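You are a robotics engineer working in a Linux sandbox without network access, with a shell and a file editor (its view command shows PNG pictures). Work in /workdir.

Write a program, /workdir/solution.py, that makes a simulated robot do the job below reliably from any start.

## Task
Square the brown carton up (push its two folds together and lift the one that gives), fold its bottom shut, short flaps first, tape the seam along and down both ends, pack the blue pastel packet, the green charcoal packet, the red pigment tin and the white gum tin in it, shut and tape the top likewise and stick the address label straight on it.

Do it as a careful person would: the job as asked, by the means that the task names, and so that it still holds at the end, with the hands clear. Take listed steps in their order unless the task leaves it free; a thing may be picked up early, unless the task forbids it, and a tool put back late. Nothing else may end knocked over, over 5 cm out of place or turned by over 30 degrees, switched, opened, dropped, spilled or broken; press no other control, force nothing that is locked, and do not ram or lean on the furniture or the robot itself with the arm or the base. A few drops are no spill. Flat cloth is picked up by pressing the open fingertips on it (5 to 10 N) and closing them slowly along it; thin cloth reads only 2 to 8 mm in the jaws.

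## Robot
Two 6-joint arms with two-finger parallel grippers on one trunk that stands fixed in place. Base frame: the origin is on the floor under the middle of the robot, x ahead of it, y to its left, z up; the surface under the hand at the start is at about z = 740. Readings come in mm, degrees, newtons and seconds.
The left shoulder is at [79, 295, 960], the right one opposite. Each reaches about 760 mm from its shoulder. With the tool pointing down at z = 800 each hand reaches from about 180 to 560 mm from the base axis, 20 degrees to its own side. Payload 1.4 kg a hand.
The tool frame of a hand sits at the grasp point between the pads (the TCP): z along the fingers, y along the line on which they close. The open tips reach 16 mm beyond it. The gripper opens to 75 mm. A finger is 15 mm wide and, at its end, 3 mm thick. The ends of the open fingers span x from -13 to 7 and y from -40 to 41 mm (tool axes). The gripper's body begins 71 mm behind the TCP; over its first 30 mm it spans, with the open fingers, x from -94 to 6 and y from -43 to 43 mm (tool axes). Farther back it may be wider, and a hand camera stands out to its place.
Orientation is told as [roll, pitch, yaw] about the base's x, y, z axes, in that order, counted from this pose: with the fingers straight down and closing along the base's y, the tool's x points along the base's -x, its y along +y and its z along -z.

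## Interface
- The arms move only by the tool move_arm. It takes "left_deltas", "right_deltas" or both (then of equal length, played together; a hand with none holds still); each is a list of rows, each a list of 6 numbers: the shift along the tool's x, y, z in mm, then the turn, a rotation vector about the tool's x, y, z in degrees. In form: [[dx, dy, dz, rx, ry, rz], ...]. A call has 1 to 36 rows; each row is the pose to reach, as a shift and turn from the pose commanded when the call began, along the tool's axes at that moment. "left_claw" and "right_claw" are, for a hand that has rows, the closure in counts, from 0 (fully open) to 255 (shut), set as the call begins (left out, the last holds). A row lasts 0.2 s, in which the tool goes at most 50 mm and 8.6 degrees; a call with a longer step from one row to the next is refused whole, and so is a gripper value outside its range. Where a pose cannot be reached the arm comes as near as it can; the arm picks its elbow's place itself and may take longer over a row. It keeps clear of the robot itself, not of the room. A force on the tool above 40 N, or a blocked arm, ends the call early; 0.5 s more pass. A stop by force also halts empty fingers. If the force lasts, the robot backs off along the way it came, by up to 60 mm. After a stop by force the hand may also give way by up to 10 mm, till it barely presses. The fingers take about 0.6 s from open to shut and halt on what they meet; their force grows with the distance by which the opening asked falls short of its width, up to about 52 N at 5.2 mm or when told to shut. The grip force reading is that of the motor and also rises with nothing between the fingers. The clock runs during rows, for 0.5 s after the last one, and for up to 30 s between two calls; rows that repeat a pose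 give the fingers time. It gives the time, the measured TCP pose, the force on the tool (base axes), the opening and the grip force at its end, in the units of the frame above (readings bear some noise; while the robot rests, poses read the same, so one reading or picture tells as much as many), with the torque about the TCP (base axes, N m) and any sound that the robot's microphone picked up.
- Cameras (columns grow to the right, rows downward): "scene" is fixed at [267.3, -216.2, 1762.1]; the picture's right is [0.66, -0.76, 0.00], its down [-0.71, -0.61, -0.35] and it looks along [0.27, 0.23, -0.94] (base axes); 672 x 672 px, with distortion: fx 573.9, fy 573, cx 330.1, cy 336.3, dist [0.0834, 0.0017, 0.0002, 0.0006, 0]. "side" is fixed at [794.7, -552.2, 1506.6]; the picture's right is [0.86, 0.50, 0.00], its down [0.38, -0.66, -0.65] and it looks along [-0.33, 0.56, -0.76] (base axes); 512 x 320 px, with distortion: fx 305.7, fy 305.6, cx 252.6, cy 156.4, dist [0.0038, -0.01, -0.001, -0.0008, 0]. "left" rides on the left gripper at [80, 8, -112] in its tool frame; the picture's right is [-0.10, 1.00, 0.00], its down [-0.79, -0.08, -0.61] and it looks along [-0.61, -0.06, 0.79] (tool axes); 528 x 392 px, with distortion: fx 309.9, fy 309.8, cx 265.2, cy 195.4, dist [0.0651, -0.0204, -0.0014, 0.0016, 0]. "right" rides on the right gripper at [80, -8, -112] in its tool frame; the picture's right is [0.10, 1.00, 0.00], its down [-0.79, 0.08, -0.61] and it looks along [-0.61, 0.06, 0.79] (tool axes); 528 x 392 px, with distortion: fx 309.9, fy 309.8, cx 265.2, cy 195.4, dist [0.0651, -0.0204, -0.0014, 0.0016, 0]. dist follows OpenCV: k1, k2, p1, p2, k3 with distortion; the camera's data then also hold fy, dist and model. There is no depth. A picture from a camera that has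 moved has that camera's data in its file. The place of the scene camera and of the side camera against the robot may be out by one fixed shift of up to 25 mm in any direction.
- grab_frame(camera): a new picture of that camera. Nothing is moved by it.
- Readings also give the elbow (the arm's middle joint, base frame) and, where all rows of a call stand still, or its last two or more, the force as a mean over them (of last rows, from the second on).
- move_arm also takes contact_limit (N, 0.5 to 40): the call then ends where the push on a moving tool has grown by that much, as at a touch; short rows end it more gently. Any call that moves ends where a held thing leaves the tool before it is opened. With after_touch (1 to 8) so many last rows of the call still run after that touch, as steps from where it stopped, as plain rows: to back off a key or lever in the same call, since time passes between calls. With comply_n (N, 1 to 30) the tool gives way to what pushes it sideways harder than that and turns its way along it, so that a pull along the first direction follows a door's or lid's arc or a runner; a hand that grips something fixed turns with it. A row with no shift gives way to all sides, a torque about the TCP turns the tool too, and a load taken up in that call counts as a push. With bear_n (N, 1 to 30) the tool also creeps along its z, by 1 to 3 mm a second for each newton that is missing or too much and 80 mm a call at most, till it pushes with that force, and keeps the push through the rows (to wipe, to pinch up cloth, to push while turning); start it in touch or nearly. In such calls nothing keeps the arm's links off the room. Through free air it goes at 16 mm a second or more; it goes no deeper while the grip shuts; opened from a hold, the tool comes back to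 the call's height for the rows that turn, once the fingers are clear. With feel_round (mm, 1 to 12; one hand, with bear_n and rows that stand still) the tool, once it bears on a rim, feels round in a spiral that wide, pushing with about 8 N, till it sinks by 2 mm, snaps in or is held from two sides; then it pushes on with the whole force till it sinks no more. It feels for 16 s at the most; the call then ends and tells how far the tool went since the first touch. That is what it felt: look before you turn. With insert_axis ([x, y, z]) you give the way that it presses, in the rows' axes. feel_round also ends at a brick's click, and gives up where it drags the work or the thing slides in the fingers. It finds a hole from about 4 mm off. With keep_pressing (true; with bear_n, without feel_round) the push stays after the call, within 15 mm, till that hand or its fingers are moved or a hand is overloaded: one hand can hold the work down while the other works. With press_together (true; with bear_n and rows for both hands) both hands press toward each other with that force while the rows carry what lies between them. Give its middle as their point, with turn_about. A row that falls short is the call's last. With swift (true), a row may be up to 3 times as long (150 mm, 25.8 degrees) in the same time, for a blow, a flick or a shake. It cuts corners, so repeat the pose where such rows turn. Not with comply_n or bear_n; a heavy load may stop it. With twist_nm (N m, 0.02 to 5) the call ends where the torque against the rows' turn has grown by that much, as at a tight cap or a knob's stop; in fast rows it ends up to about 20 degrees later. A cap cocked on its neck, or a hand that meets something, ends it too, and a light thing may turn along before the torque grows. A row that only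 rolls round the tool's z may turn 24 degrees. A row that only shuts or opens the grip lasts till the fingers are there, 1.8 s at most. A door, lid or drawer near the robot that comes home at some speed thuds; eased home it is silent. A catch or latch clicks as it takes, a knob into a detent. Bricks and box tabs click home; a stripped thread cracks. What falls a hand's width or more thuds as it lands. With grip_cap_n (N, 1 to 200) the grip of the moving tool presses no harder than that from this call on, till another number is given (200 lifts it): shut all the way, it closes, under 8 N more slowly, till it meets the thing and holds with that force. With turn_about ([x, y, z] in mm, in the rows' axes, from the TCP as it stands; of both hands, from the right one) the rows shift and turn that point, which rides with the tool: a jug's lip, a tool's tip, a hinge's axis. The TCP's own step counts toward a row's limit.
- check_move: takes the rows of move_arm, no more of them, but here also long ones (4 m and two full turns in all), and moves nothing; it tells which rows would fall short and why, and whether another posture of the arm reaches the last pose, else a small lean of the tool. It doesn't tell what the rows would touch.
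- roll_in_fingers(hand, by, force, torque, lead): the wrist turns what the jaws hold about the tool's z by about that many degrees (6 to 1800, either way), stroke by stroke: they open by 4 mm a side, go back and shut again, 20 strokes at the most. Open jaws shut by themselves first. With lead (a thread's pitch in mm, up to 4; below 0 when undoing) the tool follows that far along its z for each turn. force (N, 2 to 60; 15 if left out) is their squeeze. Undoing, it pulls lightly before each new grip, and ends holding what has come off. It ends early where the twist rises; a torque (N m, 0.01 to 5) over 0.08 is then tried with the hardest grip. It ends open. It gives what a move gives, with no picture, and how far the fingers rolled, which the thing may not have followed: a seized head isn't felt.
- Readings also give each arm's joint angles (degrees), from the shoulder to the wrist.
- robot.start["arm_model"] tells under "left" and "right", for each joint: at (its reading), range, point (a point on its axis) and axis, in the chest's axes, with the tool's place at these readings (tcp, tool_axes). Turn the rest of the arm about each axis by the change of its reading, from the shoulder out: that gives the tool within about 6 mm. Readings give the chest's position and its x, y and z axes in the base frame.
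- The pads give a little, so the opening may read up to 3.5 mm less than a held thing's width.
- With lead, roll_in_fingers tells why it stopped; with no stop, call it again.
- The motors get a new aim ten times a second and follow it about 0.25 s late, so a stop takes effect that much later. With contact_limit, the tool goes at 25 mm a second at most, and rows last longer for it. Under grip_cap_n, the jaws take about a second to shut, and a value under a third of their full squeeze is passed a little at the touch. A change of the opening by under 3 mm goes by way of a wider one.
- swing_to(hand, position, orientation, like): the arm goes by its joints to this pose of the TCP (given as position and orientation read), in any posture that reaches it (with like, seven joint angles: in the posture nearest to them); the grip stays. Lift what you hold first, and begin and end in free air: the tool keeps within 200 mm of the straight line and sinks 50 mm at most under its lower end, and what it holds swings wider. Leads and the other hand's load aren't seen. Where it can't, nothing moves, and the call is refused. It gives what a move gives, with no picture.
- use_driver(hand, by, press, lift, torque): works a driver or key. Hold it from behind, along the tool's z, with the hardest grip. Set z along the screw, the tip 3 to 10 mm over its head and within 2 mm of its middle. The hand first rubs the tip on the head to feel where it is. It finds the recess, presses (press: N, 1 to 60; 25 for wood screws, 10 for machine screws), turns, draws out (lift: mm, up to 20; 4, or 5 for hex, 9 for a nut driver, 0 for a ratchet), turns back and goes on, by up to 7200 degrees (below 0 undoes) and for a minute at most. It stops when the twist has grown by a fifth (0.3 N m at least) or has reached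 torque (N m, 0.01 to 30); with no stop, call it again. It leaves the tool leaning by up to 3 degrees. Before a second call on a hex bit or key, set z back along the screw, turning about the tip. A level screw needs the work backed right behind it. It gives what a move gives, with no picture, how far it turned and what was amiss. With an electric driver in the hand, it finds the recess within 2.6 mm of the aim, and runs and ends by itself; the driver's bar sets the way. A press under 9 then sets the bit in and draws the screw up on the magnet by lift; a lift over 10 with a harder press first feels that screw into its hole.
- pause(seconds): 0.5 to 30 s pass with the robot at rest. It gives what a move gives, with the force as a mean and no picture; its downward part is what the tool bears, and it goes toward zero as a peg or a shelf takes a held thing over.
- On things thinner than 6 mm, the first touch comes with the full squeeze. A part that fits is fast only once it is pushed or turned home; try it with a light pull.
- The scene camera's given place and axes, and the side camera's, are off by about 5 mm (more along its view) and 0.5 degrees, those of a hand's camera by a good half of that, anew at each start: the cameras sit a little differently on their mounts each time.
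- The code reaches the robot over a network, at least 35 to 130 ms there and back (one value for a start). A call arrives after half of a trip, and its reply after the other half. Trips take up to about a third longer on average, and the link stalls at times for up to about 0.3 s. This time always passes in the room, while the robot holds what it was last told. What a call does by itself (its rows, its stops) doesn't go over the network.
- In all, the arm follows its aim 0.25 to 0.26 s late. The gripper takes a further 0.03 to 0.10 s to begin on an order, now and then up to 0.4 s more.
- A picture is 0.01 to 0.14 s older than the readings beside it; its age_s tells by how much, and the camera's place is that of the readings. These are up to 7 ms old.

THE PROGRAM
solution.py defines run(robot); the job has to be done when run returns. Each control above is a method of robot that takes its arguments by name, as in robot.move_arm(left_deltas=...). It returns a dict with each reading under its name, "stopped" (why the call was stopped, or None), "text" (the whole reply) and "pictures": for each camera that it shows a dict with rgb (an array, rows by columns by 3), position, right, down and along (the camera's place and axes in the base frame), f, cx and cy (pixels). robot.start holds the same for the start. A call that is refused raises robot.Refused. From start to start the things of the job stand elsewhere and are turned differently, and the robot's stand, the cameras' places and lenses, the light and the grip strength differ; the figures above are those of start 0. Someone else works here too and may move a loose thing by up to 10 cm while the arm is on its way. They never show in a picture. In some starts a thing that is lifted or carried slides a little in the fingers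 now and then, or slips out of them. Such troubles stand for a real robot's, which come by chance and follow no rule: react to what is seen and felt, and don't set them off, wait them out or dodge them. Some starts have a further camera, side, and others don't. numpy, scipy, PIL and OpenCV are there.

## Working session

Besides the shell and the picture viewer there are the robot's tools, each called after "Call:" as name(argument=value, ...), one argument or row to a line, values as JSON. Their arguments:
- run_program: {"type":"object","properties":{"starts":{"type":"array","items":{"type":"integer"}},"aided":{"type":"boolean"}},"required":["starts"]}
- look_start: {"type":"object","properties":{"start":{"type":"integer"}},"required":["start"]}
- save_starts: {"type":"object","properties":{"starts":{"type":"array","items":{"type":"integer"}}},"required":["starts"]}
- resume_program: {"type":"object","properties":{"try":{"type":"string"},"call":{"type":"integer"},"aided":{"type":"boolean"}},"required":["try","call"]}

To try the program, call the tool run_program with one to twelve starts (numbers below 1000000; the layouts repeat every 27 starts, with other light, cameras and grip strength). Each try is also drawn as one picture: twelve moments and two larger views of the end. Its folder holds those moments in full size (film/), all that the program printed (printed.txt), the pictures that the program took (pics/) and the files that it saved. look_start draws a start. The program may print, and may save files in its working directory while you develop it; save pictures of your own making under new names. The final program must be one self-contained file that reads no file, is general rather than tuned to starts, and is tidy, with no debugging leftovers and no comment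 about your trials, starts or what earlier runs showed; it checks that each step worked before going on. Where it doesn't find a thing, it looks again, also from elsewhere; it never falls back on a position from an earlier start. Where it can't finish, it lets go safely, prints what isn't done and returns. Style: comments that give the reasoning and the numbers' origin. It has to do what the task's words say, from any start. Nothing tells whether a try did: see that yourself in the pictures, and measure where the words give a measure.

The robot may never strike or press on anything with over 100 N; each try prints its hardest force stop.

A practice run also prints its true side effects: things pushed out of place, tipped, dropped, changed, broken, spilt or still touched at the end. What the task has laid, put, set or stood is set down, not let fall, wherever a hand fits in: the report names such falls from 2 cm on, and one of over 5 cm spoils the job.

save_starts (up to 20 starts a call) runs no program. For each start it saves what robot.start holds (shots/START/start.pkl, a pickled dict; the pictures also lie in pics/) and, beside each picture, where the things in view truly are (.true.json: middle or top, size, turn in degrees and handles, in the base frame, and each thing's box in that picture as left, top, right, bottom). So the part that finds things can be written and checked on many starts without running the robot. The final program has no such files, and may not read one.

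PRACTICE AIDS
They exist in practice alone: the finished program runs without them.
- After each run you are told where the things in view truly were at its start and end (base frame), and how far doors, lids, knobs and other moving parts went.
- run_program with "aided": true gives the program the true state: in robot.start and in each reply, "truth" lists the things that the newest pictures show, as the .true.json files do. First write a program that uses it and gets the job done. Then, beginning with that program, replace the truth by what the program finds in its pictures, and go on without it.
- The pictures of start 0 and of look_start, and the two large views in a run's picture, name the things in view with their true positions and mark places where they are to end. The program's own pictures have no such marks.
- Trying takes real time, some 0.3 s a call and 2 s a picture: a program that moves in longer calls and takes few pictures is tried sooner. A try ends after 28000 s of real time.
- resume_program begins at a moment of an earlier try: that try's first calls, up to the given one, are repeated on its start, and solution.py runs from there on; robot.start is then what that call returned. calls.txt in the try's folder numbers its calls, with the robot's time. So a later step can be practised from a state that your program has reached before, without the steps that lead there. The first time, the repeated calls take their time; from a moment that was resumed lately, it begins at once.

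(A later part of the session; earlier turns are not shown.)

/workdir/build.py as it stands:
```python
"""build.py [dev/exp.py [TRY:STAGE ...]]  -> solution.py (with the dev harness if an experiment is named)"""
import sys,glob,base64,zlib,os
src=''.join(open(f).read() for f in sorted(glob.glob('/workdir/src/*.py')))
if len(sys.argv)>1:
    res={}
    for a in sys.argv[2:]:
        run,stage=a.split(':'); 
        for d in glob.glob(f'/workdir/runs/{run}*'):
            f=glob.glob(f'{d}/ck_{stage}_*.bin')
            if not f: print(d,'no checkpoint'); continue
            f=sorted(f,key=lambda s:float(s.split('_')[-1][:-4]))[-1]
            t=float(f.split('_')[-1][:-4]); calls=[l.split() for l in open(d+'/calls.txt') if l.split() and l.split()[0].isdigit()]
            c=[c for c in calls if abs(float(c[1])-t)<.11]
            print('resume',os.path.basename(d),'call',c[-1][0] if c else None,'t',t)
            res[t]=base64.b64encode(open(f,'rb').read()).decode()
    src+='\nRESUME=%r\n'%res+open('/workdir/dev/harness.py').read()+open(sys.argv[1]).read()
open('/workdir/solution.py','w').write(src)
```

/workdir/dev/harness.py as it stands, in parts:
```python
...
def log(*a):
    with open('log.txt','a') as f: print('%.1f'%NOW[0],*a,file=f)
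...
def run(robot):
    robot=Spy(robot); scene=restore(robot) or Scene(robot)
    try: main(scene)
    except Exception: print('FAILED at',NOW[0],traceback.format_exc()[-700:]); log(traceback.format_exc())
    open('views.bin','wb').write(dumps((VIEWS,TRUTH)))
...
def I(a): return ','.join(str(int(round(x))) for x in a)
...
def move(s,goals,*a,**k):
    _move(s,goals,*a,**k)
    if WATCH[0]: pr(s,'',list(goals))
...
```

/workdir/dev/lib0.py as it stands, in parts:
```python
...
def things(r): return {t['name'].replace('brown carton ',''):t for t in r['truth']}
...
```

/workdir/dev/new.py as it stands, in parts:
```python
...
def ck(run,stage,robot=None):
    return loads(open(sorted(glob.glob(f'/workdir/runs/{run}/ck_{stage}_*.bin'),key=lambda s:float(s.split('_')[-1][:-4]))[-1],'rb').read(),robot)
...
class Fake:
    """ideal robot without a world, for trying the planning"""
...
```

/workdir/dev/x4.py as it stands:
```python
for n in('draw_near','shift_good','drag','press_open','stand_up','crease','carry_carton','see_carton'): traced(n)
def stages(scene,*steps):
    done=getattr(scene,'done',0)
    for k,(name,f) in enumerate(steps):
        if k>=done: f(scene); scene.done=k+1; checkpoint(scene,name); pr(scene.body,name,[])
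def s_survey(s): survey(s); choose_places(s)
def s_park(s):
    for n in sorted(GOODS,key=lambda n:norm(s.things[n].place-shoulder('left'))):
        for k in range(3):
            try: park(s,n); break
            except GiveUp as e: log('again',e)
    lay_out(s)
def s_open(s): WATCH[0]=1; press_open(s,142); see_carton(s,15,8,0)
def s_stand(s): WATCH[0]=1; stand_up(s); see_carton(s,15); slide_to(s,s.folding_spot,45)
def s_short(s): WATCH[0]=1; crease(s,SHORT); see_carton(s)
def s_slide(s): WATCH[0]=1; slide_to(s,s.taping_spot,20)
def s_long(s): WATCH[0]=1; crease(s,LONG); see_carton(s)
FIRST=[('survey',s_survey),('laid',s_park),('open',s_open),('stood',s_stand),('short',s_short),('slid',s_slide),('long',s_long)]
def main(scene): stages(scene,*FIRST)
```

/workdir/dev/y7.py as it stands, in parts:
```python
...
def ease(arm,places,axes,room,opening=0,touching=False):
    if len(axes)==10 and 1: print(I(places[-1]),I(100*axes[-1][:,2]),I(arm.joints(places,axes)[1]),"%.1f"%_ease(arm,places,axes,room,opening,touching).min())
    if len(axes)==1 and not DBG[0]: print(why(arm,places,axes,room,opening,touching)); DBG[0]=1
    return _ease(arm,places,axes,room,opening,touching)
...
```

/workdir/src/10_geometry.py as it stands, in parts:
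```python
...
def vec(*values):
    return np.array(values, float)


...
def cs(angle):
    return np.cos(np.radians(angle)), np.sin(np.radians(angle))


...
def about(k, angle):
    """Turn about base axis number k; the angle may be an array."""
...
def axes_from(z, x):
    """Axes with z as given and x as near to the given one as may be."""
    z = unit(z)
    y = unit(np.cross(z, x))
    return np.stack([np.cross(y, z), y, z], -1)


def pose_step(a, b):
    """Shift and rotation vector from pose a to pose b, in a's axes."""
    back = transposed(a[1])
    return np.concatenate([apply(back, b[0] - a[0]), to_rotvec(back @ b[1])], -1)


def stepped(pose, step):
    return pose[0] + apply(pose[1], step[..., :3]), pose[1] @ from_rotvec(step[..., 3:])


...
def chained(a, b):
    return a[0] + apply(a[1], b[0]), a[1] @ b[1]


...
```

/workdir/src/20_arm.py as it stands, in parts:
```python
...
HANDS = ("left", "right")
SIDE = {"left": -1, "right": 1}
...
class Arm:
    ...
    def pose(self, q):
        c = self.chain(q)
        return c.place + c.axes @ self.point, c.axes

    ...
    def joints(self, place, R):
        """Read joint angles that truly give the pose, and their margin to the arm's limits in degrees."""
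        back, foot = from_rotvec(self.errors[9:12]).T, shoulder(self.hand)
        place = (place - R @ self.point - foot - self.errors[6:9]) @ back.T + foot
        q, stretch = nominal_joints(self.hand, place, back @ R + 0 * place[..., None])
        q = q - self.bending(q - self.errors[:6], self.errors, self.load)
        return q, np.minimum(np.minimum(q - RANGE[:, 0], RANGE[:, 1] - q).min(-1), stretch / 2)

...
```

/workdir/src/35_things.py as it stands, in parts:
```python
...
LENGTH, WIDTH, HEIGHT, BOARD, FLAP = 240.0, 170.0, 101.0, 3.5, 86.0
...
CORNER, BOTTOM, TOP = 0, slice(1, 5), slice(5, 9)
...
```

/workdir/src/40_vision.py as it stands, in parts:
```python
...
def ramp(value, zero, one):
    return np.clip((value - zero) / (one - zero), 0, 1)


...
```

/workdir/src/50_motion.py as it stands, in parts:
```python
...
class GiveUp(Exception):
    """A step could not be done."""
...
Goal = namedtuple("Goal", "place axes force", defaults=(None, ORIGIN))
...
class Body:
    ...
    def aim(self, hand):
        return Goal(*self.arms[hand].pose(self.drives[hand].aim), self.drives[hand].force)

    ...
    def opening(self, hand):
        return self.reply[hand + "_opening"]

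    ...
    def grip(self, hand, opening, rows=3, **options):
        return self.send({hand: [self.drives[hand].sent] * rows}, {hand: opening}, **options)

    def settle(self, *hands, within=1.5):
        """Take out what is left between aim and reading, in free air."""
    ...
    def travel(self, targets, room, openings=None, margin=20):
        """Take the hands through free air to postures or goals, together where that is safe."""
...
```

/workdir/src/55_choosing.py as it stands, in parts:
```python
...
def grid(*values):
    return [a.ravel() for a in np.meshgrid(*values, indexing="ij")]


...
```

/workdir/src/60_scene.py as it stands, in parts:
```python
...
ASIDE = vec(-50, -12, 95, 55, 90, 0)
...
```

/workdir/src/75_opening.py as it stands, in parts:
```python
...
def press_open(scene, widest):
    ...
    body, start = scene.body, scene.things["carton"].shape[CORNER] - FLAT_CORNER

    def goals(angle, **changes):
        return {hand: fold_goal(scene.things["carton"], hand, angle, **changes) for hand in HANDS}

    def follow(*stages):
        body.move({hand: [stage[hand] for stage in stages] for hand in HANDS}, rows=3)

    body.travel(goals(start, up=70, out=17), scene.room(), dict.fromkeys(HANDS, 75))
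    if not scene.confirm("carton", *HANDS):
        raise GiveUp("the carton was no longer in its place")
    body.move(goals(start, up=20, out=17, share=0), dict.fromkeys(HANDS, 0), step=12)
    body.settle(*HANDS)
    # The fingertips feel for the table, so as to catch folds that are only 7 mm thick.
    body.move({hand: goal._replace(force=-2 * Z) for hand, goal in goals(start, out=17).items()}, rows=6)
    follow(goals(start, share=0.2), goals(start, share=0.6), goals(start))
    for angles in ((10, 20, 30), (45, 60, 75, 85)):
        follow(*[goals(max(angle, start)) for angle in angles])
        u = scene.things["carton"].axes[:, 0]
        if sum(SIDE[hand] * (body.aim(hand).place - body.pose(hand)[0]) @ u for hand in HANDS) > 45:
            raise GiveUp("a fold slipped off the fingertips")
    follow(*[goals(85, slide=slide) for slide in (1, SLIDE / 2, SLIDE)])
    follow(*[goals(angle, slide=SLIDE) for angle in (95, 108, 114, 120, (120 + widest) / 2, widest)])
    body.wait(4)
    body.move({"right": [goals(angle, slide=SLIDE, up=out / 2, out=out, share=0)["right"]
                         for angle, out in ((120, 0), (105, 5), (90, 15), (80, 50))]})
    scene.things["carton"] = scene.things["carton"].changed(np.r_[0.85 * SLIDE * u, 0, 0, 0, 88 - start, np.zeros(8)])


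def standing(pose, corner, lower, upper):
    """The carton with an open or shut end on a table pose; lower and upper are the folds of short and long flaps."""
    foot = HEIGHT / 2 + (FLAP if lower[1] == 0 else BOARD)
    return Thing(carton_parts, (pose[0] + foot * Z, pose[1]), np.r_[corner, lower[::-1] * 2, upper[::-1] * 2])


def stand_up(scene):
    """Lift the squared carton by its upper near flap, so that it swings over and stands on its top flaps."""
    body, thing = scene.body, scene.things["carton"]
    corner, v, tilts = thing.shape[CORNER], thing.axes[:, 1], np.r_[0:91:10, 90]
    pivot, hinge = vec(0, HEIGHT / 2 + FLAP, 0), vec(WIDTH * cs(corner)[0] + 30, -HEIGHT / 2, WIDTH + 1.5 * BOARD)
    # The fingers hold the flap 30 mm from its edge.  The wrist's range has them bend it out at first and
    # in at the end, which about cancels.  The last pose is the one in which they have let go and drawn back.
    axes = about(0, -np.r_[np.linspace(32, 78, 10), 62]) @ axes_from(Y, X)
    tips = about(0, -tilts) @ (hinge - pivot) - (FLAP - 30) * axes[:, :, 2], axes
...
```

Call:
run_program(
  starts=[5,23,12],
  aided=true,
)

```text
start 5: the program ran to its end; ended at 266 s after 164 calls; force stops 0; side effects: parcel back bottom is still touched; picture: runs/040_start5/film.png
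truly, at the start (base frame, mm): brown carton middle [515.0, -101.0, 742.0], turned -89.0 degrees; blue pastel packet middle [484.0, 115.0, 752.0], turned 65.0 degrees; brown carton inside top [470.0, -102.0, 828.0], turned -89.0 degrees; green charcoal packet middle [400.0, 133.0, 751.0], turned 95.0 degrees; red pigment tin middle [655.0, 101.0, 761.0], turned -96.0 degrees; white gum tin middle [640.0, 170.0, 758.0], turned -20.0 degrees; address label middle [763.0, 154.0, 815.0], turned -55.0 degrees; brown carton left bottom flap middle [425.0, -67.0, 749.0], turned to 0.0 degrees (shut 90.0, open 0.0); brown carton front bottom flap middle [421.0, -102.0, 742.0], turned to 0.0 degrees (shut 90.0, open 0.0); brown carton back bottom flap middle [423.0, -272.0, 752.0], turned to 0.0 degrees (shut 90.0, open 0.0); brown carton left wall middle [515.0, -66.0, 749.0], turned to 2.0 degrees (shut 90.0, open 0.0); brown carton right bottom flap middle [427.0, -307.0, 745.0], turned to -0.0 degrees (shut 90.0, open 0.0); brown carton back wall middle [517.0, -271.0, 752.0], turned to 178.0 degrees (shut 90.0, open 0.0); brown carton right wall middle [517.0, -306.0, 745.0], turned to 2.0 degrees (shut 90.0, open 0.0); brown carton left top flap middle [604.0, -65.0, 749.0], turned to 0.0 degrees (shut 90.0, open 0.0); brown carton front top flap middle [609.0, -100.0, 742.0], turned to 0.0 degrees (shut 90.0, open 0.0)
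truly, at the end (base frame, mm): brown carton middle [342.0, -172.0, 735.0], turned -89.0 degrees; blue pastel packet middle [479.0, 366.0, 752.0], turned 76.0 degrees; brown carton inside top [271.0, -172.0, 802.0], turned -89.0 degrees; green charcoal packet middle [452.0, 473.0, 751.0], turned -179.0 degrees; red pigment tin middle [444.0, 265.0, 761.0], turned -23.0 degrees; white gum tin middle [405.0, 405.0, 758.0], turned -19.0 degrees; address label middle [763.0, 154.0, 815.0], turned -55.0 degrees; brown carton back wall middle [285.0, -201.0, 897.0], turned to 99.9 degrees (shut 90.0, open 0.0); brown carton back bottom flap middle [195.0, -202.0, 869.0], turned to -5.0 degrees (shut 90.0, open 0.0); brown carton back top flap middle [373.0, -200.0, 928.0], turned to 0.1 degrees (shut 90.0, open 0.0); brown carton right top flap middle [399.0, -307.0, 846.0], turned to 0.0 degrees (shut 90.0, open 0.0); brown carton left wall middle [312.0, -64.0, 816.0], turned to 80.1 degrees (shut 90.0, open 0.0); brown carton left bottom flap middle [227.0, -65.0, 786.0], turned to 0.0 degrees (shut 90.0, open 0.0); brown carton right wall middle [315.0, -308.0, 816.0], turned to 80.1 degrees (shut 90.0, open 0.0); brown carton left top flap middle [397.0, -64.0, 846.0], turned to 0.3 degrees (shut 90.0, open 0.0); brown carton right bottom flap middle [230.0, -309.0, 786.0], turned to 0.3 degrees (shut 90.0, open 0.0)
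truly, parts that move: brown carton left bottom flap turns from 90 (shut) to 0 (open) degrees: 0 at the start, 0 to 0 on the way, 0 at the end; brown carton front bottom flap turns from 90 (shut) to 0 (open) degrees: 0 at the start, 0 to 0.1 on the way, 0.1 at the end; brown carton back bottom flap turns from 90 (shut) to 0 (open) degrees: 0 at the start, -23 to 5.4 on the way, -5 at the end; brown carton left wall turns from 90 (shut) to 0 (open) degrees: 2 at the start, 2 to 135 on the way, 80.1 at the end; brown carton right bottom flap turns from 90 (shut) to 0 (open) degrees: -0 at the start, -0 to 0.3 on the way, 0.3 at the end; brown carton back wall turns from 90 (shut) to 0 (open) degrees: 178 at the start, 45 to 178 on the way, 99.9 at the end; brown carton right wall turns from 90 (shut) to 0 (open) degrees: 2 at the start, 2 to 135 on the way, 80.1 at the end; brown carton left top flap turns from 90 (shut) to 0 (open) degrees: 0 at the start, 0 to 0.9 on the way, 0.3 at the end
FAILED at 266.1 34, in main
    def main(scene): stages(scene,*FIRST)
                     ~~~~~~^^^^^^^^^^^^^^
  File "solution.py", line 1920, in stages
    if k>=done: f(scene); scene.done=k+1; checkpoint(scene,name); pr(scene.body,name,[])
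                ~^^^^^^^
  File "solution.py", line 1929, in s_stand
    def s_stand(s): WATCH[0]=1; stand_up(s); see_carton(s,15); slide_to(s,s.folding_spot,45)
                                             ~~~~~~~~~~^^^^^^
  File "solution.py", line 1878, in g
    try: return f(*a,**k)
                ~^^^^^^^^
  File "solution.py", line 1606, in see_carton
    raise GiveUp("the carton was not seen as expected")
<run_path>.GiveUp: the carton was not seen as expected

start 23: the program ran to its end; ended at 292 s after 171 calls; force stops 0; side effects: none; picture: runs/040_start23/film.png
truly, at the start (base frame, mm): brown carton middle [380.0, -234.0, 742.0], turned -79.0 degrees; blue pastel packet middle [342.0, -8.0, 752.0], turned -62.0 degrees; brown carton inside top [336.0, -243.0, 828.0], turned -79.0 degrees; green charcoal packet middle [532.0, 47.0, 751.0], turned -82.0 degrees; red pigment tin middle [380.0, 151.0, 761.0], turned 69.0 degrees; white gum tin middle [431.0, 3.0, 758.0], turned 91.0 degrees; address label middle [659.0, 20.0, 815.0], turned -82.0 degrees; brown carton left bottom flap middle [285.0, -217.0, 749.0], turned to 0.0 degrees (shut 90.0, open 0.0); brown carton front bottom flap middle [288.0, -252.0, 742.0], turned to 0.0 degrees (shut 90.0, open 0.0); brown carton left wall middle [373.0, -200.0, 749.0], turned to 2.0 degrees (shut 90.0, open 0.0); brown carton left top flap middle [462.0, -183.0, 749.0], turned to 0.0 degrees (shut 90.0, open 0.0); brown carton back bottom flap middle [319.0, -419.0, 752.0], turned to 0.0 degrees (shut 90.0, open 0.0); brown carton front top flap middle [472.0, -217.0, 742.0], turned to 0.0 degrees (shut 90.0, open 0.0); brown carton back wall middle [411.0, -401.0, 752.0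], turned to 178.0 degrees (shut 90.0, open 0.0); brown carton right bottom flap middle [330.0, -452.0, 745.0], turned to -0.0 degrees (shut 90.0, open 0.0); brown carton right wall middle [418.0, -436.0, 745.0], turned to 2.0 degrees (shut 90.0, open 0.0)
truly, at the end (base frame, mm): brown carton middle [312.0, -99.0, 742.0], turned -86.0 degrees; blue pastel packet middle [358.0, 333.0, 752.0], turned 0.0 degrees; brown carton inside top [268.0, -102.0, 828.0], turned -86.0 degrees; green charcoal packet middle [390.0, 215.0, 751.0], turned -44.0 degrees; red pigment tin middle [469.0, 343.0, 761.0], turned 69.0 degrees; white gum tin middle [466.0, 254.0, 758.0], turned 91.0 degrees; address label middle [659.0, 20.0, 815.0], turned -82.0 degrees; brown carton right wall middle [321.0, -227.0, 828.0], turned to 85.8 degrees (shut 90.0, open 0.0); brown carton right top flap middle [410.0, -221.0, 828.0], turned to -0.0 degrees (shut 90.0, open 0.0); brown carton right bottom flap middle [231.0, -233.0, 828.0], turned to -0.0 degrees (shut 90.0, open 0.0); brown carton back wall middle [313.0, -112.0, 915.0], turned to 94.2 degrees (shut 90.0, open 0.0); brown carton back top flap middle [407.0, -105.0, 915.0], turned to 0.1 degrees (shut 90.0, open 0.0); brown carton back bottom flap middle [220.0, -118.0, 919.0], turned to -4.8 degrees (shut 90.0, open 0.0); brown carton left top flap middle [394.0, 21.0, 829.0], turned to 0.9 degrees (shut 90.0, open 0.0); brown carton left wall middle [305.0, 16.0, 829.0], turned to 85.8 degrees (shut 90.0, open 0.0); brown carton front top flap middle [406.0, -93.0, 743.0], turned to 1.1 degrees (shut 90.0, open 0.0)
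truly, parts that move: brown carton left bottom flap turns from 90 (shut) to 0 (open) degrees: 0 at the start, 0 to 0 on the way, -0 at the end; brown carton front bottom flap turns from 90 (shut) to 0 (open) degrees: 0 at the start, 0 to 0.3 on the way, 0.3 at the end; brown carton left wall turns from 90 (shut) to 0 (open) degrees: 2 at the start, 2 to 135 on the way, 85.8 at the end; brown carton left top flap turns from 90 (shut) to 0 (open) degrees: 0 at the start, 0 to 0.9 on the way, 0.9 at the end; brown carton back bottom flap turns from 90 (shut) to 0 (open) degrees: 0 at the start, -23.2 to 4.3 on the way, -4.8 at the end; brown carton front top flap turns from 90 (shut) to 0 (open) degrees: 0 at the start, 0 to 1.1 on the way, 1.1 at the end; brown carton back wall turns from 90 (shut) to 0 (open) degrees: 178 at the start, 45 to 178 on the way, 94.2 at the end; brown carton right bottom flap turns from 90 (shut) to 0 (open) degrees: -0 at the start, -0 to -0 on the way, -0 at the end
FAILED at 291.4 34, in main
    def main(scene): stages(scene,*FIRST)
                     ~~~~~~^^^^^^^^^^^^^^
  File "solution.py", line 1920, in stages
    if k>=done: f(scene); scene.done=k+1; checkpoint(scene,name); pr(scene.body,name,[])
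                ~^^^^^^^
  File "solution.py", line 1929, in s_stand
    def s_stand(s): WATCH[0]=1; stand_up(s); see_carton(s,15); slide_to(s,s.folding_spot,45)
                                             ~~~~~~~~~~^^^^^^
  File "solution.py", line 1878, in g
    try: return f(*a,**k)
                ~^^^^^^^^
  File "solution.py", line 1606, in see_carton
    raise GiveUp("the carton was not seen as expected")
<run_path>.GiveUp: the carton was not seen as expected

start 12: the program ran to its end; ended at 219 s after 129 calls; force stops 0; side effects: none; picture: runs/040_start12/film.png
truly, at the start (base frame, mm): brown carton middle [408.0, -218.0, 742.0], turned -54.0 degrees; blue pastel packet middle [438.0, 13.0, 752.0], turned -91.0 degrees; brown carton inside top [372.0, -245.0, 828.0], turned -54.0 degrees; green charcoal packet middle [331.0, 89.0, 751.0], turned -118.0 degrees; red pigment tin middle [497.0, 161.0, 761.0], turned -65.0 degrees; white gum tin middle [524.0, -9.0, 758.0], turned -179.0 degrees; address label middle [652.0, 63.0, 815.0], turned -72.0 degrees; brown carton left bottom flap middle [314.0, -243.0, 749.0], turned to 0.0 degrees (shut 90.0, open 0.0); brown carton front bottom flap middle [332.0, -274.0, 742.0], turned to 0.0 degrees (shut 90.0, open 0.0); brown carton left wall middle [387.0, -190.0, 749.0], turned to 2.0 degrees (shut 90.0, open 0.0); brown carton left top flap middle [459.0, -137.0, 749.0], turned to 0.0 degrees (shut 90.0, open 0.0); brown carton front top flap middle [483.0, -163.0, 742.0], turned to 0.0 degrees (shut 90.0, open 0.0); brown carton back bottom flap middle [433.0, -411.0, 752.0], turned to 0.0 degrees (shut 90.0, open 0.0); brown carton back wall middle [508.0, -355.0,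 752.0], turned to 178.0 degrees (shut 90.0, open 0.0); brown carton right bottom flap middle [456.0, -437.0, 745.0], turned to -0.0 degrees (shut 90.0, open 0.0); brown carton back top flap middle [584.0, -300.0, 752.0], turned to 0.0 degrees (shut 90.0, open 0.0)
truly, at the end (base frame, mm): brown carton middle [446.0, -178.0, 742.0], turned -82.0 degrees; blue pastel packet middle [367.0, 397.0, 752.0], turned 0.0 degrees; brown carton inside top [402.0, -185.0, 828.0], turned -82.0 degrees; green charcoal packet middle [484.0, 368.0, 751.0], turned -119.0 degrees; red pigment tin middle [497.0, 161.0, 761.0], turned -65.0 degrees; white gum tin middle [387.0, 310.0, 758.0], turned -104.0 degrees; address label middle [652.0, 63.0, 815.0], turned -72.0 degrees; brown carton back bottom flap middle [354.0, -193.0, 915.0], turned to 0.0 degrees (shut 90.0, open 0.0); brown carton back wall middle [446.0, -180.0, 915.0], turned to 90.6 degrees (shut 90.0, open 0.0); brown carton left bottom flap middle [340.0, -71.0, 829.0], turned to -0.0 degrees (shut 90.0, open 0.0); brown carton right bottom flap middle [375.0, -313.0, 828.0], turned to 0.0 degrees (shut 90.0, open 0.0); brown carton left wall middle [429.0, -59.0, 829.0], turned to 89.4 degrees (shut 90.0, open 0.0); brown carton right wall middle [464.0, -300.0, 829.0], turned to 89.4 degrees (shut 90.0, open 0.0); brown carton back top flap middle [539.0, -167.0, 915.0], turned to 0.0 degrees (shut 90.0, open 0.0); brown carton left top flap middle [518.0, -46.0, 829.0], turned to 0.9 degrees (shut 90.0, open 0.0); brown carton right top flap middle [553.0, -287.0, 828.0], turned to 0.0 degrees (shut 90.0, open 0.0)
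truly, parts that move: brown carton left bottom flap turns from 90 (shut) to 0 (open) degrees: 0 at the start, 0 to 0 on the way, -0 at the end; brown carton front bottom flap turns from 90 (shut) to 0 (open) degrees: 0 at the start, 0 to 0.1 on the way, 0.1 at the end; brown carton left wall turns from 90 (shut) to 0 (open) degrees: 2 at the start, 2 to 135 on the way, 89.4 at the end; brown carton left top flap turns from 90 (shut) to 0 (open) degrees: 0 at the start, 0 to 0.9 on the way, 0.9 at the end; brown carton front top flap turns from 90 (shut) to 0 (open) degrees: 0 at the start, 0 to 0.1 on the way, 0.1 at the end; brown carton back bottom flap turns from 90 (shut) to 0 (open) degrees: 0 at the start, 0 to 0 on the way, 0 at the end; brown carton back wall turns from 90 (shut) to 0 (open) degrees: 178 at the start, 45 to 178 on the way, 90.6 at the end; brown carton right bottom flap turns from 90 (shut) to 0 (open) degrees: -0 at the start, -0 to -0 on the way, 0 at the end
FAILED at 218.5 ne.done=k+1; checkpoint(scene,name); pr(scene.body,name,[])
                ~^^^^^^^
  File "solution.py", line 1929, in s_stand
    def s_stand(s): WATCH[0]=1; stand_up(s); see_carton(s,15); slide_to(s,s.folding_spot,45)
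                                ~~~~~~~~^^^
  File "solution.py", line 1878, in g
    try: return f(*a,**k)
                ~^^^^^^^^
  File "solution.py", line 1687, in stand_up
    spot = spots[best_of(scores, "lift the carton by its flap")[0]]
                 ~~~~~~~^^^^^^^^^^^^^^^^^^^^^^^^^^^^^^^^^^^^^^^
  File "solution.py", line 1120, in best_of
    raise GiveUp(f"no posture was found to {what}")
<run_path>.GiveUp: no posture was found to lift the carton by its flap
```

```bash
cd /workdir && for k in 5 23 12; do echo == $k; sed -n '/press_open/,$p' runs/040_start$k/log.txt | grep -v '^ \|Trace' | cut -c1-190 | head -32; done
```

```text
== 5
188.7 > press_open 142
192.7 fit 2 share 0.70 [447.8 -70.2 740. ] -86.9 moved [ 1.2 -0.7  0. ] [2. 0. 0. 0. 0. 0. 0. 0. 0.]
194.6  L 439,70,763 e -1,0,0 F 1,-1,-1 R 463,-371,765 e 0,1,2 F 0,-3,-5 | c 441,-180,720 hd -87 up -14,0,99 lw=2 rw=2
198.6  L 438,73,736 e -3,4,-7 F 0,-1,-3 R 463,-371,740 e -1,0,-3 F 0,0,-2 | c 441,-180,720 hd -87 up -14,0,99 lw=2 rw=2
201.1  L 446,51,741 e 5,-1,-2 F 2,-28,-10 R 460,-354,742 e -3,1,-1 F -1,27,8 | c 441,-174,722 hd -88 up -14,0,99 lw=3 rw=3
203.6  L 446,55,739 e 5,3,-4 F 1,-10,-4 R 461,-335,819 e -1,-3,4 F 0,12,3 | c 441,-160,773 hd -88 up -11,0,99 lw=30 rw=30
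206.7  L 447,58,737 e 6,6,-6 F 0,-3,-1 R 457,-206,904 e 2,-6,3 F -1,3,0 | c 439,-75,828 hd -87 up -1,0,100 lw=85 rw=85
209.2  L 445,-51,748 e -2,7,-7 F 0,-2,-1 R 461,-316,901 e 1,-7,0 F 0,1,-1 | c 441,-182,834 hd -86 up -5,0,100 lw=88 rw=88
213.5  L 440,83,886 e 1,0,1 F 0,1,2 R 460,-178,853 e -4,-24,28 F 0,5,-5 | c 442,-107,803 hd -86 up 12,0,99 lw=135 rw=135
221.3  R 464,-377,923 e 0,-3,-1 F -1,1,1 | c 446,-168,828 hd -86 up 0,0,100 lw=90 rw=90
221.3 > see_carton 15 8 0
227.6 fit 2 share 0.66 [ 461.  -165.3  740. ] -86.6 moved [ 8.2 -1.7  0. ] [88.5  0.   0.   0.   0.   0.   0.   0.   0. ]
227.6 == checkpoint open
227.6 open | c 447,-168,828 hd -86 up 0,0,100 lw=90 rw=90
227.6 > stand_up
235.0  R 358,-207,913 e -1,-1,-2 F 7,0,-3 | c 447,-168,828 hd -86 up 0,0,100 lw=90 rw=90
236.9  R 371,-204,954 e 6,2,9 F -4,0,0 | c 449,-167,836 hd -89 up -2,-9,100 bbf=-23 lw=86 rw=86
242.0  R 568,-242,1017 e 33,4,35 F -3,-1,-7 | c 516,-197,892 hd -94 up 0,-94,33 bbf=5 lw=78 rw=78
244.8  R 531,-249,1025 e -4,-2,-1 F 1,1,2 | c 482,-200,899 hd -94 up -2,-82,57 bbf=-3 lw=76 rw=76
244.8 > see_carton 15
251.9 fit 2 share 0.00 [ 460.  -212.3  876.5] -90.0 moved [0. 0. 0.] [88.5  0.   0.   0.   0.   0.   0.   0.   0. ]
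255.1 fit 3 share 0.00 [ 460.  -212.3  876.5] -90.0 moved [0. 0. 0.] [88.5  0.   0.   0.   0.   0.   0.   0.   0. ]
259.3 fit 4 share 0.00 [ 460.  -212.3  876.5] -90.0 moved [0. 0. 0.] [88.5  0.   0.   0.   0.   0.   0.   0.   0. ]
262.6 fit 5 share 0.00 [ 460.  -212.3  876.5] -90.0 moved [0. 0. 0.] [88.5  0.   0.   0.   0.   0.   0.   0.   0. ]
266.1 fit 6 share 0.00 [ 460.  -212.3  876.5] -90.0 moved [0. 0. 0.] [88.5  0.   0.   0.   0.   0.   0.   0.   0. ]
266.1 ! see_carton the carton was not seen as expected
<run_path>.GiveUp: the carton was not seen as expected

== 23
194.5 > press_open 142
198.5 fit 2 share 0.71 [439.1 -86.1 740. ] -84.7 moved [-0.5 -2.7  0. ] [2. 0. 0. 0. 0. 0. 0. 0. 0.]
201.1  L 427,55,760 e 1,2,-3 F 0,-2,-4 R 465,-389,762 e -2,-3,-1 F 0,-1,-2 | c 439,-191,720 hd -84 up -14,0,99 lw=2 rw=2
206.5  L 422,54,744 e -4,0,1 F 1,-2,-4 R 463,-386,740 e -4,0,-3 F 0,0,-3 | c 439,-190,720 hd -84 up -15,0,99 lw=2 rw=2
209.1  L 427,36,746 e 0,-1,3 F 6,-32,-13 R 463,-368,744 e -2,2,1 F -1,27,8 | c 439,-181,723 hd -84 up -14,-1,99 lw=2 rw=2
211.8  L 428,40,744 e 0,3,1 F 3,-13,-8 R 470,-360,828 e 6,-13,12 F -2,13,0 | c 442,-180,769 hd -83 up 6,-1,100 lw=2 rw=2
214.9  L 428,42,743 e 0,6,1 F 2,-5,-5 R 458,-311,943 e 7,-96,42 F -2,22,-3 | c 436,-132,846 hd -81 up 15,12,98 lw=28 rw=28
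217.5  L 432,-63,745 e -6,10,-10 F 0,-3,-1 R 461,-332,905 e 0,-7,4 F 1,1,-2 | c 439,-190,832 hd -83 up -4,0,100 lw=85 rw=85
222.0  L 424,66,887 e -1,0,2 F -1,2,3 R 449,-198,855 e 1,-21,24 F -1,5,-5 | c 434,-117,803 hd -84 up 12,0,99 lw=135 rw=135
229.7  R 467,-391,924 e 0,-2,0 F -1,0,-1 | c 441,-178,828 hd -84 up 0,0,100 lw=89 rw=89
229.7 > see_carton 15 8 0
236.3 fit 2 share 0.75 [ 449.7 -181.2  740. ] -84.1 moved [ 1.9 -2.   0. ] [89.2  0.   0.   0.   0.   0.   0.   0.   0. ]
236.3 == checkpoint open
236.3 open | c 441,-178,828 hd -84 up 0,0,100 lw=89 rw=89
236.3 > stand_up
248.4  R 350,-224,916 e 0,0,2 F 8,1,-5 | c 441,-178,828 hd -84 up 0,0,100 lw=89 rw=89
250.3  R 363,-219,959 e 7,4,14 F -2,0,-2 | c 442,-175,837 hd -84 up -1,-11,99 bbf=-23 lw=88 rw=88
255.4  R 500,-133,1022 e 35,1,40 F -1,0,-13 | c 454,-103,893 hd -88 up 0,-94,35 bbf=4 lw=93 rw=93
258.3  R 460,-136,1027 e -5,-1,1 F 0,1,3 | c 416,-110,900 hd -89 up 0,-79,61 bbf=-5 lw=89 rw=89
258.3 > see_carton 15
265.3 fit 2 share 0.00 [ 390.  -101.9  876.5] -90.0 moved [0. 0. 0.] [89.2  0.   0.   0.   0.   0.   0.   0.   0. ]
268.4 fit 3 share 0.00 [ 390.  -101.9  876.5] -90.0 moved [0. 0. 0.] [89.2  0.   0.   0.   0.   0.   0.   0.   0. ]
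273.5 fit 4 share 0.00 [ 390.  -101.9  876.5] -90.0 moved [0. 0. 0.] [89.2  0.   0.   0.   0.   0.   0.   0.   0. ]
282.3 fit 5 share 0.00 [ 390.  -101.9  876.5] -90.0 moved [0. 0. 0.] [89.2  0.   0.   0.   0.   0.   0.   0.   0. ]
291.4 fit 6 share 0.00 [ 390.  -101.9  876.5] -90.0 moved [0. 0. 0.] [89.2  0.   0.   0.   0.   0.   0.   0.   0. ]
291.4 ! see_carton the carton was not seen as expected
<run_path>.GiveUp: the carton was not seen as expected

== 12
179.2 > press_open 142
183.4 fit 2 share 0.73 [429.6 -84.4 740. ] -83.4 moved [-1.2 -1.3  0. ] [2. 0. 0. 0. 0. 0. 0. 0. 0.]
185.6  L 412,55,760 e -2,1,-3 F 1,-1,-2 R 465,-387,765 e 1,-3,2 F 1,-1,-3 | c 446,-188,720 hd -82 up -13,0,99 lw=2 rw=2
190.6  L 410,57,738 e -3,3,-5 F 1,-1,-4 R 465,-382,742 e 1,2,-1 F 0,0,-3 | c 446,-187,720 hd -82 up -14,0,99 lw=2 rw=2
193.1  L 419,35,742 e 3,-3,-1 F 6,-29,-10 R 463,-362,745 e 1,6,2 F -4,25,6 | c 445,-179,720 hd -83 up -14,0,99 lw=2 rw=2
195.6  L 419,39,740 e 4,1,-3 F 2,-10,-5 R 465,-347,823 e 5,-2,7 F -2,11,0 | c 447,-166,772 hd -83 up -11,0,99 lw=30 rw=30
198.8  L 420,42,738 e 4,4,-5 F 1,-3,-2 R 448,-218,908 e 3,-5,7 F -1,3,-2 | c 435,-81,828 hd -83 up -1,0,100 lw=85 rw=85
201.3  L 425,-65,748 e -3,7,-7 F 0,-2,-1 R 456,-328,902 e -1,-5,0 F 1,1,-1 | c 444,-187,833 hd -82 up -5,0,100 lw=88 rw=88
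205.7  L 411,67,886 e -1,-1,1 F -1,2,3 R 443,-197,856 e 4,-22,25 F -1,5,-6 | c 435,-102,795 hd -82 up 9,0,100 lw=135 rw=135
213.4  R 464,-388,926 e -1,-1,2 F 0,0,-1 | c 446,-179,828 hd -82 up 0,0,100 lw=90 rw=90
213.4 > see_carton 15 8 0
218.5 fit 2 share 0.76 [ 442.5 -184.4  740. ] -82.7 moved [ 2.2 -7.1  0. ] [89.1  0.   0.   0.   0.   0.   0.   0.   0. ]
218.5 == checkpoint open
218.5 open | c 446,-179,828 hd -82 up 0,0,100 lw=89 rw=89
218.5 > stand_up
218.5 ! stand_up no posture was found to lift the carton by its flap
<run_path>.GiveUp: no posture was found to lift the carton by its flap
```

```bash
cd /workdir && python - <<'E'
p='src/75_opening.py'; s=open(p).read()
a=s.index("def stand_up")
s=s[:a]+'''def swing_up(thing, spot, along, pitch):
    """Poses of the fingertips as they stand the lying carton on the spot, holding its flap 30 mm from the edge."""
    tilts, pivot = np.r_[0:91:10, 90], vec(0, HEIGHT / 2 + FLAP, 0)
    hinge = vec(WIDTH * cs(thing.shape[CORNER])[0] + along, -HEIGHT / 2, WIDTH + 1.5 * BOARD)
    # The wrist's range has them bend the flap out at first and in at the end, which about cancels.
    axes = about(0, -np.r_[np.linspace(pitch, 78, 10), 62]) @ axes_from(Y, X)
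    tips = about(0, -tilts) @ (hinge - pivot) - (FLAP - 30) * axes[:, :, 2]
    # In the last pose they have let go and drawn back.
    tips[-1] = tips[-2] + 44 * Z
    # The edge that the carton turns on would jam if pushed, so it is drawn and lifted to its place in the first half.
    tips[:, 2] += np.interp(tilts, [10, 30, 50, 60, 80], [0, 8, 8, 4, 0])
    begin, end = chained(thing.pose, (pivot, np.eye(3))), chained(spot, (-(WIDTH / 2 + BOARD) * Y, np.eye(3)))
    return chained(stepped(begin, np.outer(ramp(tilts, 0, 50), pose_step(begin, end))), (tips, axes))


def stand_up(scene):
    """Lift the squared carton by its upper near flap, so that it swings over and stands on its top flaps."""
    body, thing, room = scene.body, scene.things["carton"], scene.room("carton")
    choices, scores = [], []
    # It is set down as near to the folding spot as the right hand reaches.
    for right, along, pitch in zip(*grid(np.arange(0, 241, 20), [30, 0, -30], [32, 40])):
        spot = scene.folding_spot[0] - right * Y, scene.folding_spot[1]
        places, axes = swing_up(thing, spot, along, pitch)
        before = places[0] - 38 * thing.axes[:, 1] + (11 - (FLAP - 30) * cs(pitch)[1]) * Z
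        choices.append((spot, places, axes, before))
        scores.append(ease(body.arms["right"], np.vstack([before, places]), axes[np.r_[0, :len(axes)]], room).min()
                      - right / 160 - pitch / 20)
    spot, places, axes, before = choices[best_of(scores, "lift the carton by its flap")[0]]
    body.travel({"left": ASIDE, "right": Goal(before, axes[0])}, scene.room(), {"right": 57})
    body.settle("right")
    body.move({"right": Goal(before + 32 * thing.axes[:, 1] - 11 * Z)}, step=10)
    body.move({"right": Goal(places[0])}, {"right": 0}, rows=6, grip_cap_n=200)
    if not 0.5 < body.opening("right") < 7:
        raise GiveUp("the flap to lift the carton by was missed")
    body.move({"right": map(Goal, places[1:-1], axes[1:-1])}, step=15)
    scene.things["carton"] = standing(spot, thing.shape[CORNER], (0, 0), (0, 0))
    body.grip("right", 45)
    body.move({"right": Goal(places[-1], axes[-1])}, step=15)
'''
s=s.replace('''        u = scene.things["carton"].axes[:, 0]
        if sum(SIDE[hand] * (body.aim(hand).place - body.pose(hand)[0]) @ u for hand in HANDS) > 45:
            raise GiveUp("a fold slipped off the fingertips")
''','''    # A stiff carton is first lifted flat; the hands then lag, and press the harder till it gives.
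    for share in (1, 4, 7, 10, 1):
        if lag() > 40 or share == 1:
            follow(goals(85, share=share))
    if abs(lag()) > 45:
        raise GiveUp("the carton did not open between the fingertips")
''').replace('''    for angles in ((10, 20, 30), (45, 60, 75, 85)):
        follow(*[goals(max(angle, start)) for angle in angles])
''','''    follow(*[goals(max(angle, start)) for angle in (10, 20, 30, 45, 60, 75, 85)])
''').replace('''    body.travel(goals(start, up=70''','''    def lag():
        return sum(SIDE[hand] * (body.pose(hand)[0] - body.aim(hand).place) @ u for hand in HANDS)

    u = scene.things["carton"].axes[:, 0]
    body.travel(goals(start, up=70''').replace('''    for share in (1, 4, 7, 10, 1):
        if lag() > 40 or share == 1:
            follow(goals(85, share=share))
''','''    for share in (1, 4, 7, 10):
        if lag() > 40:
            follow(goals(85, share=share))
''')
open(p,'w').write(s)
E
cat > dev/y9.py <<'E'
exec(open('/workdir/dev/new.py').read())
_b=best_of
def best_of(sc,w):
    k=_b(sc,w); print(w,[a[k[0]] for a in grid(np.arange(0, 241, 20), [30, 0, -30], [32, 40])],np.max(sc),np.isfinite(sc).sum()); raise GiveUp()
for k in(5,23,12):
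    s=ck(f'040_start{k}','open',Fake(k))
    try: stand_up(s)
    except GiveUp as e:
        print(e); a=s.body.arms['right']
        for right in(0,100,200): print(I(a.joints(*swing_up(s.things['carton'],(s.folding_spot[0]-right*Y,s.folding_spot[1]),0,32))[1]))
E
python dev/y9.py
```

```text
lift the carton by its flap [np.int64(160), np.int64(30), np.int64(32)] -3.0060508731184314 32

19,22,29,34,23,14,10,0,-10,-24,-7
19,18,21,25,28,21,19,15,8,-11,17
19,14,13,14,17,20,24,20,15,7,26
lift the carton by its flap [np.int64(0), np.int64(0), np.int64(32)] -2.0119113395482118 46

12,13,18,24,22,15,16,15,12,6,21
12,8,9,11,14,16,20,20,18,15,29
12,4,0,0,1,2,16,22,21,18,32
lift the carton by its flap [np.int64(0), np.int64(-30), np.int64(40)] -2.3781878153483076 25

6,9,15,22,26,19,21,20,17,12,27
6,4,6,9,13,15,24,25,24,20,34
6,-1,-3,-2,-1,0,14,27,26,23,37
```

```bash
cd /workdir && sed -i "s/traceback.format_exc()\[-700:\]/traceback.format_exc()[-160:].split('\\\\n',1)[-1]/" dev/harness.py && grep -n FAILED dev/harness.py && python build.py dev/x4.py 040:open
cat > lg.sh <<'E'
#!/bin/bash
# lg.sh RUN [from-pattern] [lines]
for d in /workdir/runs/$1*; do echo "== $(basename $d)"; sed -n "/${2:-.}/,\$p" $d/log.txt | grep -v '^  \|Trace\|== check\|^$' | sed 's/\.  */ /g; s/  */ /g; s/ \]/]/g; s/\[ /[/g' | cut -c1-${4:-170} | head -${3:-60}; done
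E
chmod +x lg.sh
```

```text
48:    except Exception: print('FAILED at',NOW[0],traceback.format_exc()[-160:].split('\n',1)[-1]); log(traceback.format_exc())
resume 040_start12 call 128 t 218.5
resume 040_start5 call 139 t 227.6
resume 040_start23 call 145 t 236.3
```

Call:
resume_program(
  try="040_start5",
  call=139,
  aided=true,
)

```text
start 5: the program ran to its end; ended at 403 s after 110 calls; force stops 0; side effects: none; picture: runs/041_start5/film.png
truly, at the start (base frame, mm): brown carton middle [515.0, -101.0, 742.0], turned -89.0 degrees; blue pastel packet middle [484.0, 115.0, 752.0], turned 65.0 degrees; brown carton inside top [470.0, -102.0, 828.0], turned -89.0 degrees; green charcoal packet middle [400.0, 133.0, 751.0], turned 95.0 degrees; red pigment tin middle [655.0, 101.0, 761.0], turned -96.0 degrees; white gum tin middle [640.0, 170.0, 758.0], turned -20.0 degrees; address label middle [763.0, 154.0, 815.0], turned -55.0 degrees; brown carton left bottom flap middle [425.0, -67.0, 749.0], turned to 0.0 degrees (shut 90.0, open 0.0); brown carton front bottom flap middle [421.0, -102.0, 742.0], turned to 0.0 degrees (shut 90.0, open 0.0); brown carton back bottom flap middle [423.0, -272.0, 752.0], turned to 0.0 degrees (shut 90.0, open 0.0); brown carton left wall middle [515.0, -66.0, 749.0], turned to 2.0 degrees (shut 90.0, open 0.0); brown carton right bottom flap middle [427.0, -307.0, 745.0], turned to -0.0 degrees (shut 90.0, open 0.0); brown carton back wall middle [517.0, -271.0, 752.0], turned to 178.0 degrees (shut 90.0, open 0.0); brown carton right wall middle [517.0, -306.0, 745.0], turned to 2.0 degrees (shut 90.0, open 0.0); brown carton left top flap middle [604.0, -65.0, 749.0], turned to 0.0 degrees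 (shut 90.0, open 0.0); brown carton front top flap middle [609.0, -100.0, 742.0], turned to 0.0 degrees (shut 90.0, open 0.0)
truly, at the end (base frame, mm): brown carton middle [413.0, -146.0, 876.0], turned -41.0 degrees; blue pastel packet middle [479.0, 366.0, 752.0], turned 76.0 degrees; brown carton inside top [470.0, -80.0, 921.0], turned -41.0 degrees; green charcoal packet middle [452.0, 473.0, 751.0], turned -179.0 degrees; red pigment tin middle [444.0, 265.0, 761.0], turned -23.0 degrees; white gum tin middle [405.0, 405.0, 758.0], turned -19.0 degrees; address label middle [763.0, 154.0, 815.0], turned -55.0 degrees; brown carton left bottom flap middle [408.0, -26.0, 915.0], turned to 101.4 degrees (shut 90.0, open 0.0); brown carton left wall middle [376.0, 1.0, 876.0], turned to 91.4 degrees (shut 90.0, open 0.0); brown carton back bottom flap middle [500.0, -38.0, 953.0], turned to 52.9 degrees (shut 90.0, open 0.0); brown carton front bottom flap middle [436.0, -120.0, 953.0], turned to 52.8 degrees (shut 90.0, open 0.0); brown carton back wall middle [523.0, -11.0, 876.0], turned to 88.6 degrees (shut 90.0, open 0.0); brown carton left top flap middle [376.0, 0.0, 787.0], turned to 0.9 degrees (shut 90.0, open 0.0); brown carton right bottom flap middle [528.0, -131.0, 915.0], turned to 100.6 degrees (shut 90.0, open 0.0); brown carton back top flap middle [523.0, -11.0, 783.0], turned to -1.4 degrees (shut 90.0, open 0.0); brown carton right wall middle [561.0, -158.0, 876.0], turned to 91.4 degrees (shut 90.0, open 0.0)
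truly, parts that move: brown carton left bottom flap turns from 90 (shut) to 0 (open) degrees: 0 at the start, 0 to 167.9 on the way, 101.4 at the end; brown carton front bottom flap turns from 90 (shut) to 0 (open) degrees: 0 at the start, 0 to 90.5 on the way, 52.8 at the end; brown carton back bottom flap turns from 90 (shut) to 0 (open) degrees: 0 at the start, -23.1 to 90.5 on the way, 52.9 at the end; brown carton left wall turns from 90 (shut) to 0 (open) degrees: 2 at the start, 2 to 135 on the way, 91.4 at the end; brown carton right bottom flap turns from 90 (shut) to 0 (open) degrees: -0 at the start, -0 to 167.6 on the way, 100.6 at the end; brown carton back wall turns from 90 (shut) to 0 (open) degrees: 178 at the start, 45 to 178 on the way, 88.6 at the end; brown carton right wall turns from 90 (shut) to 0 (open) degrees: 2 at the start, 2 to 135 on the way, 91.4 at the end; brown carton left top flap turns from 90 (shut) to 0 (open) degrees: 0 at the start, 0 to 1 on the way, 0.9 at the end
```

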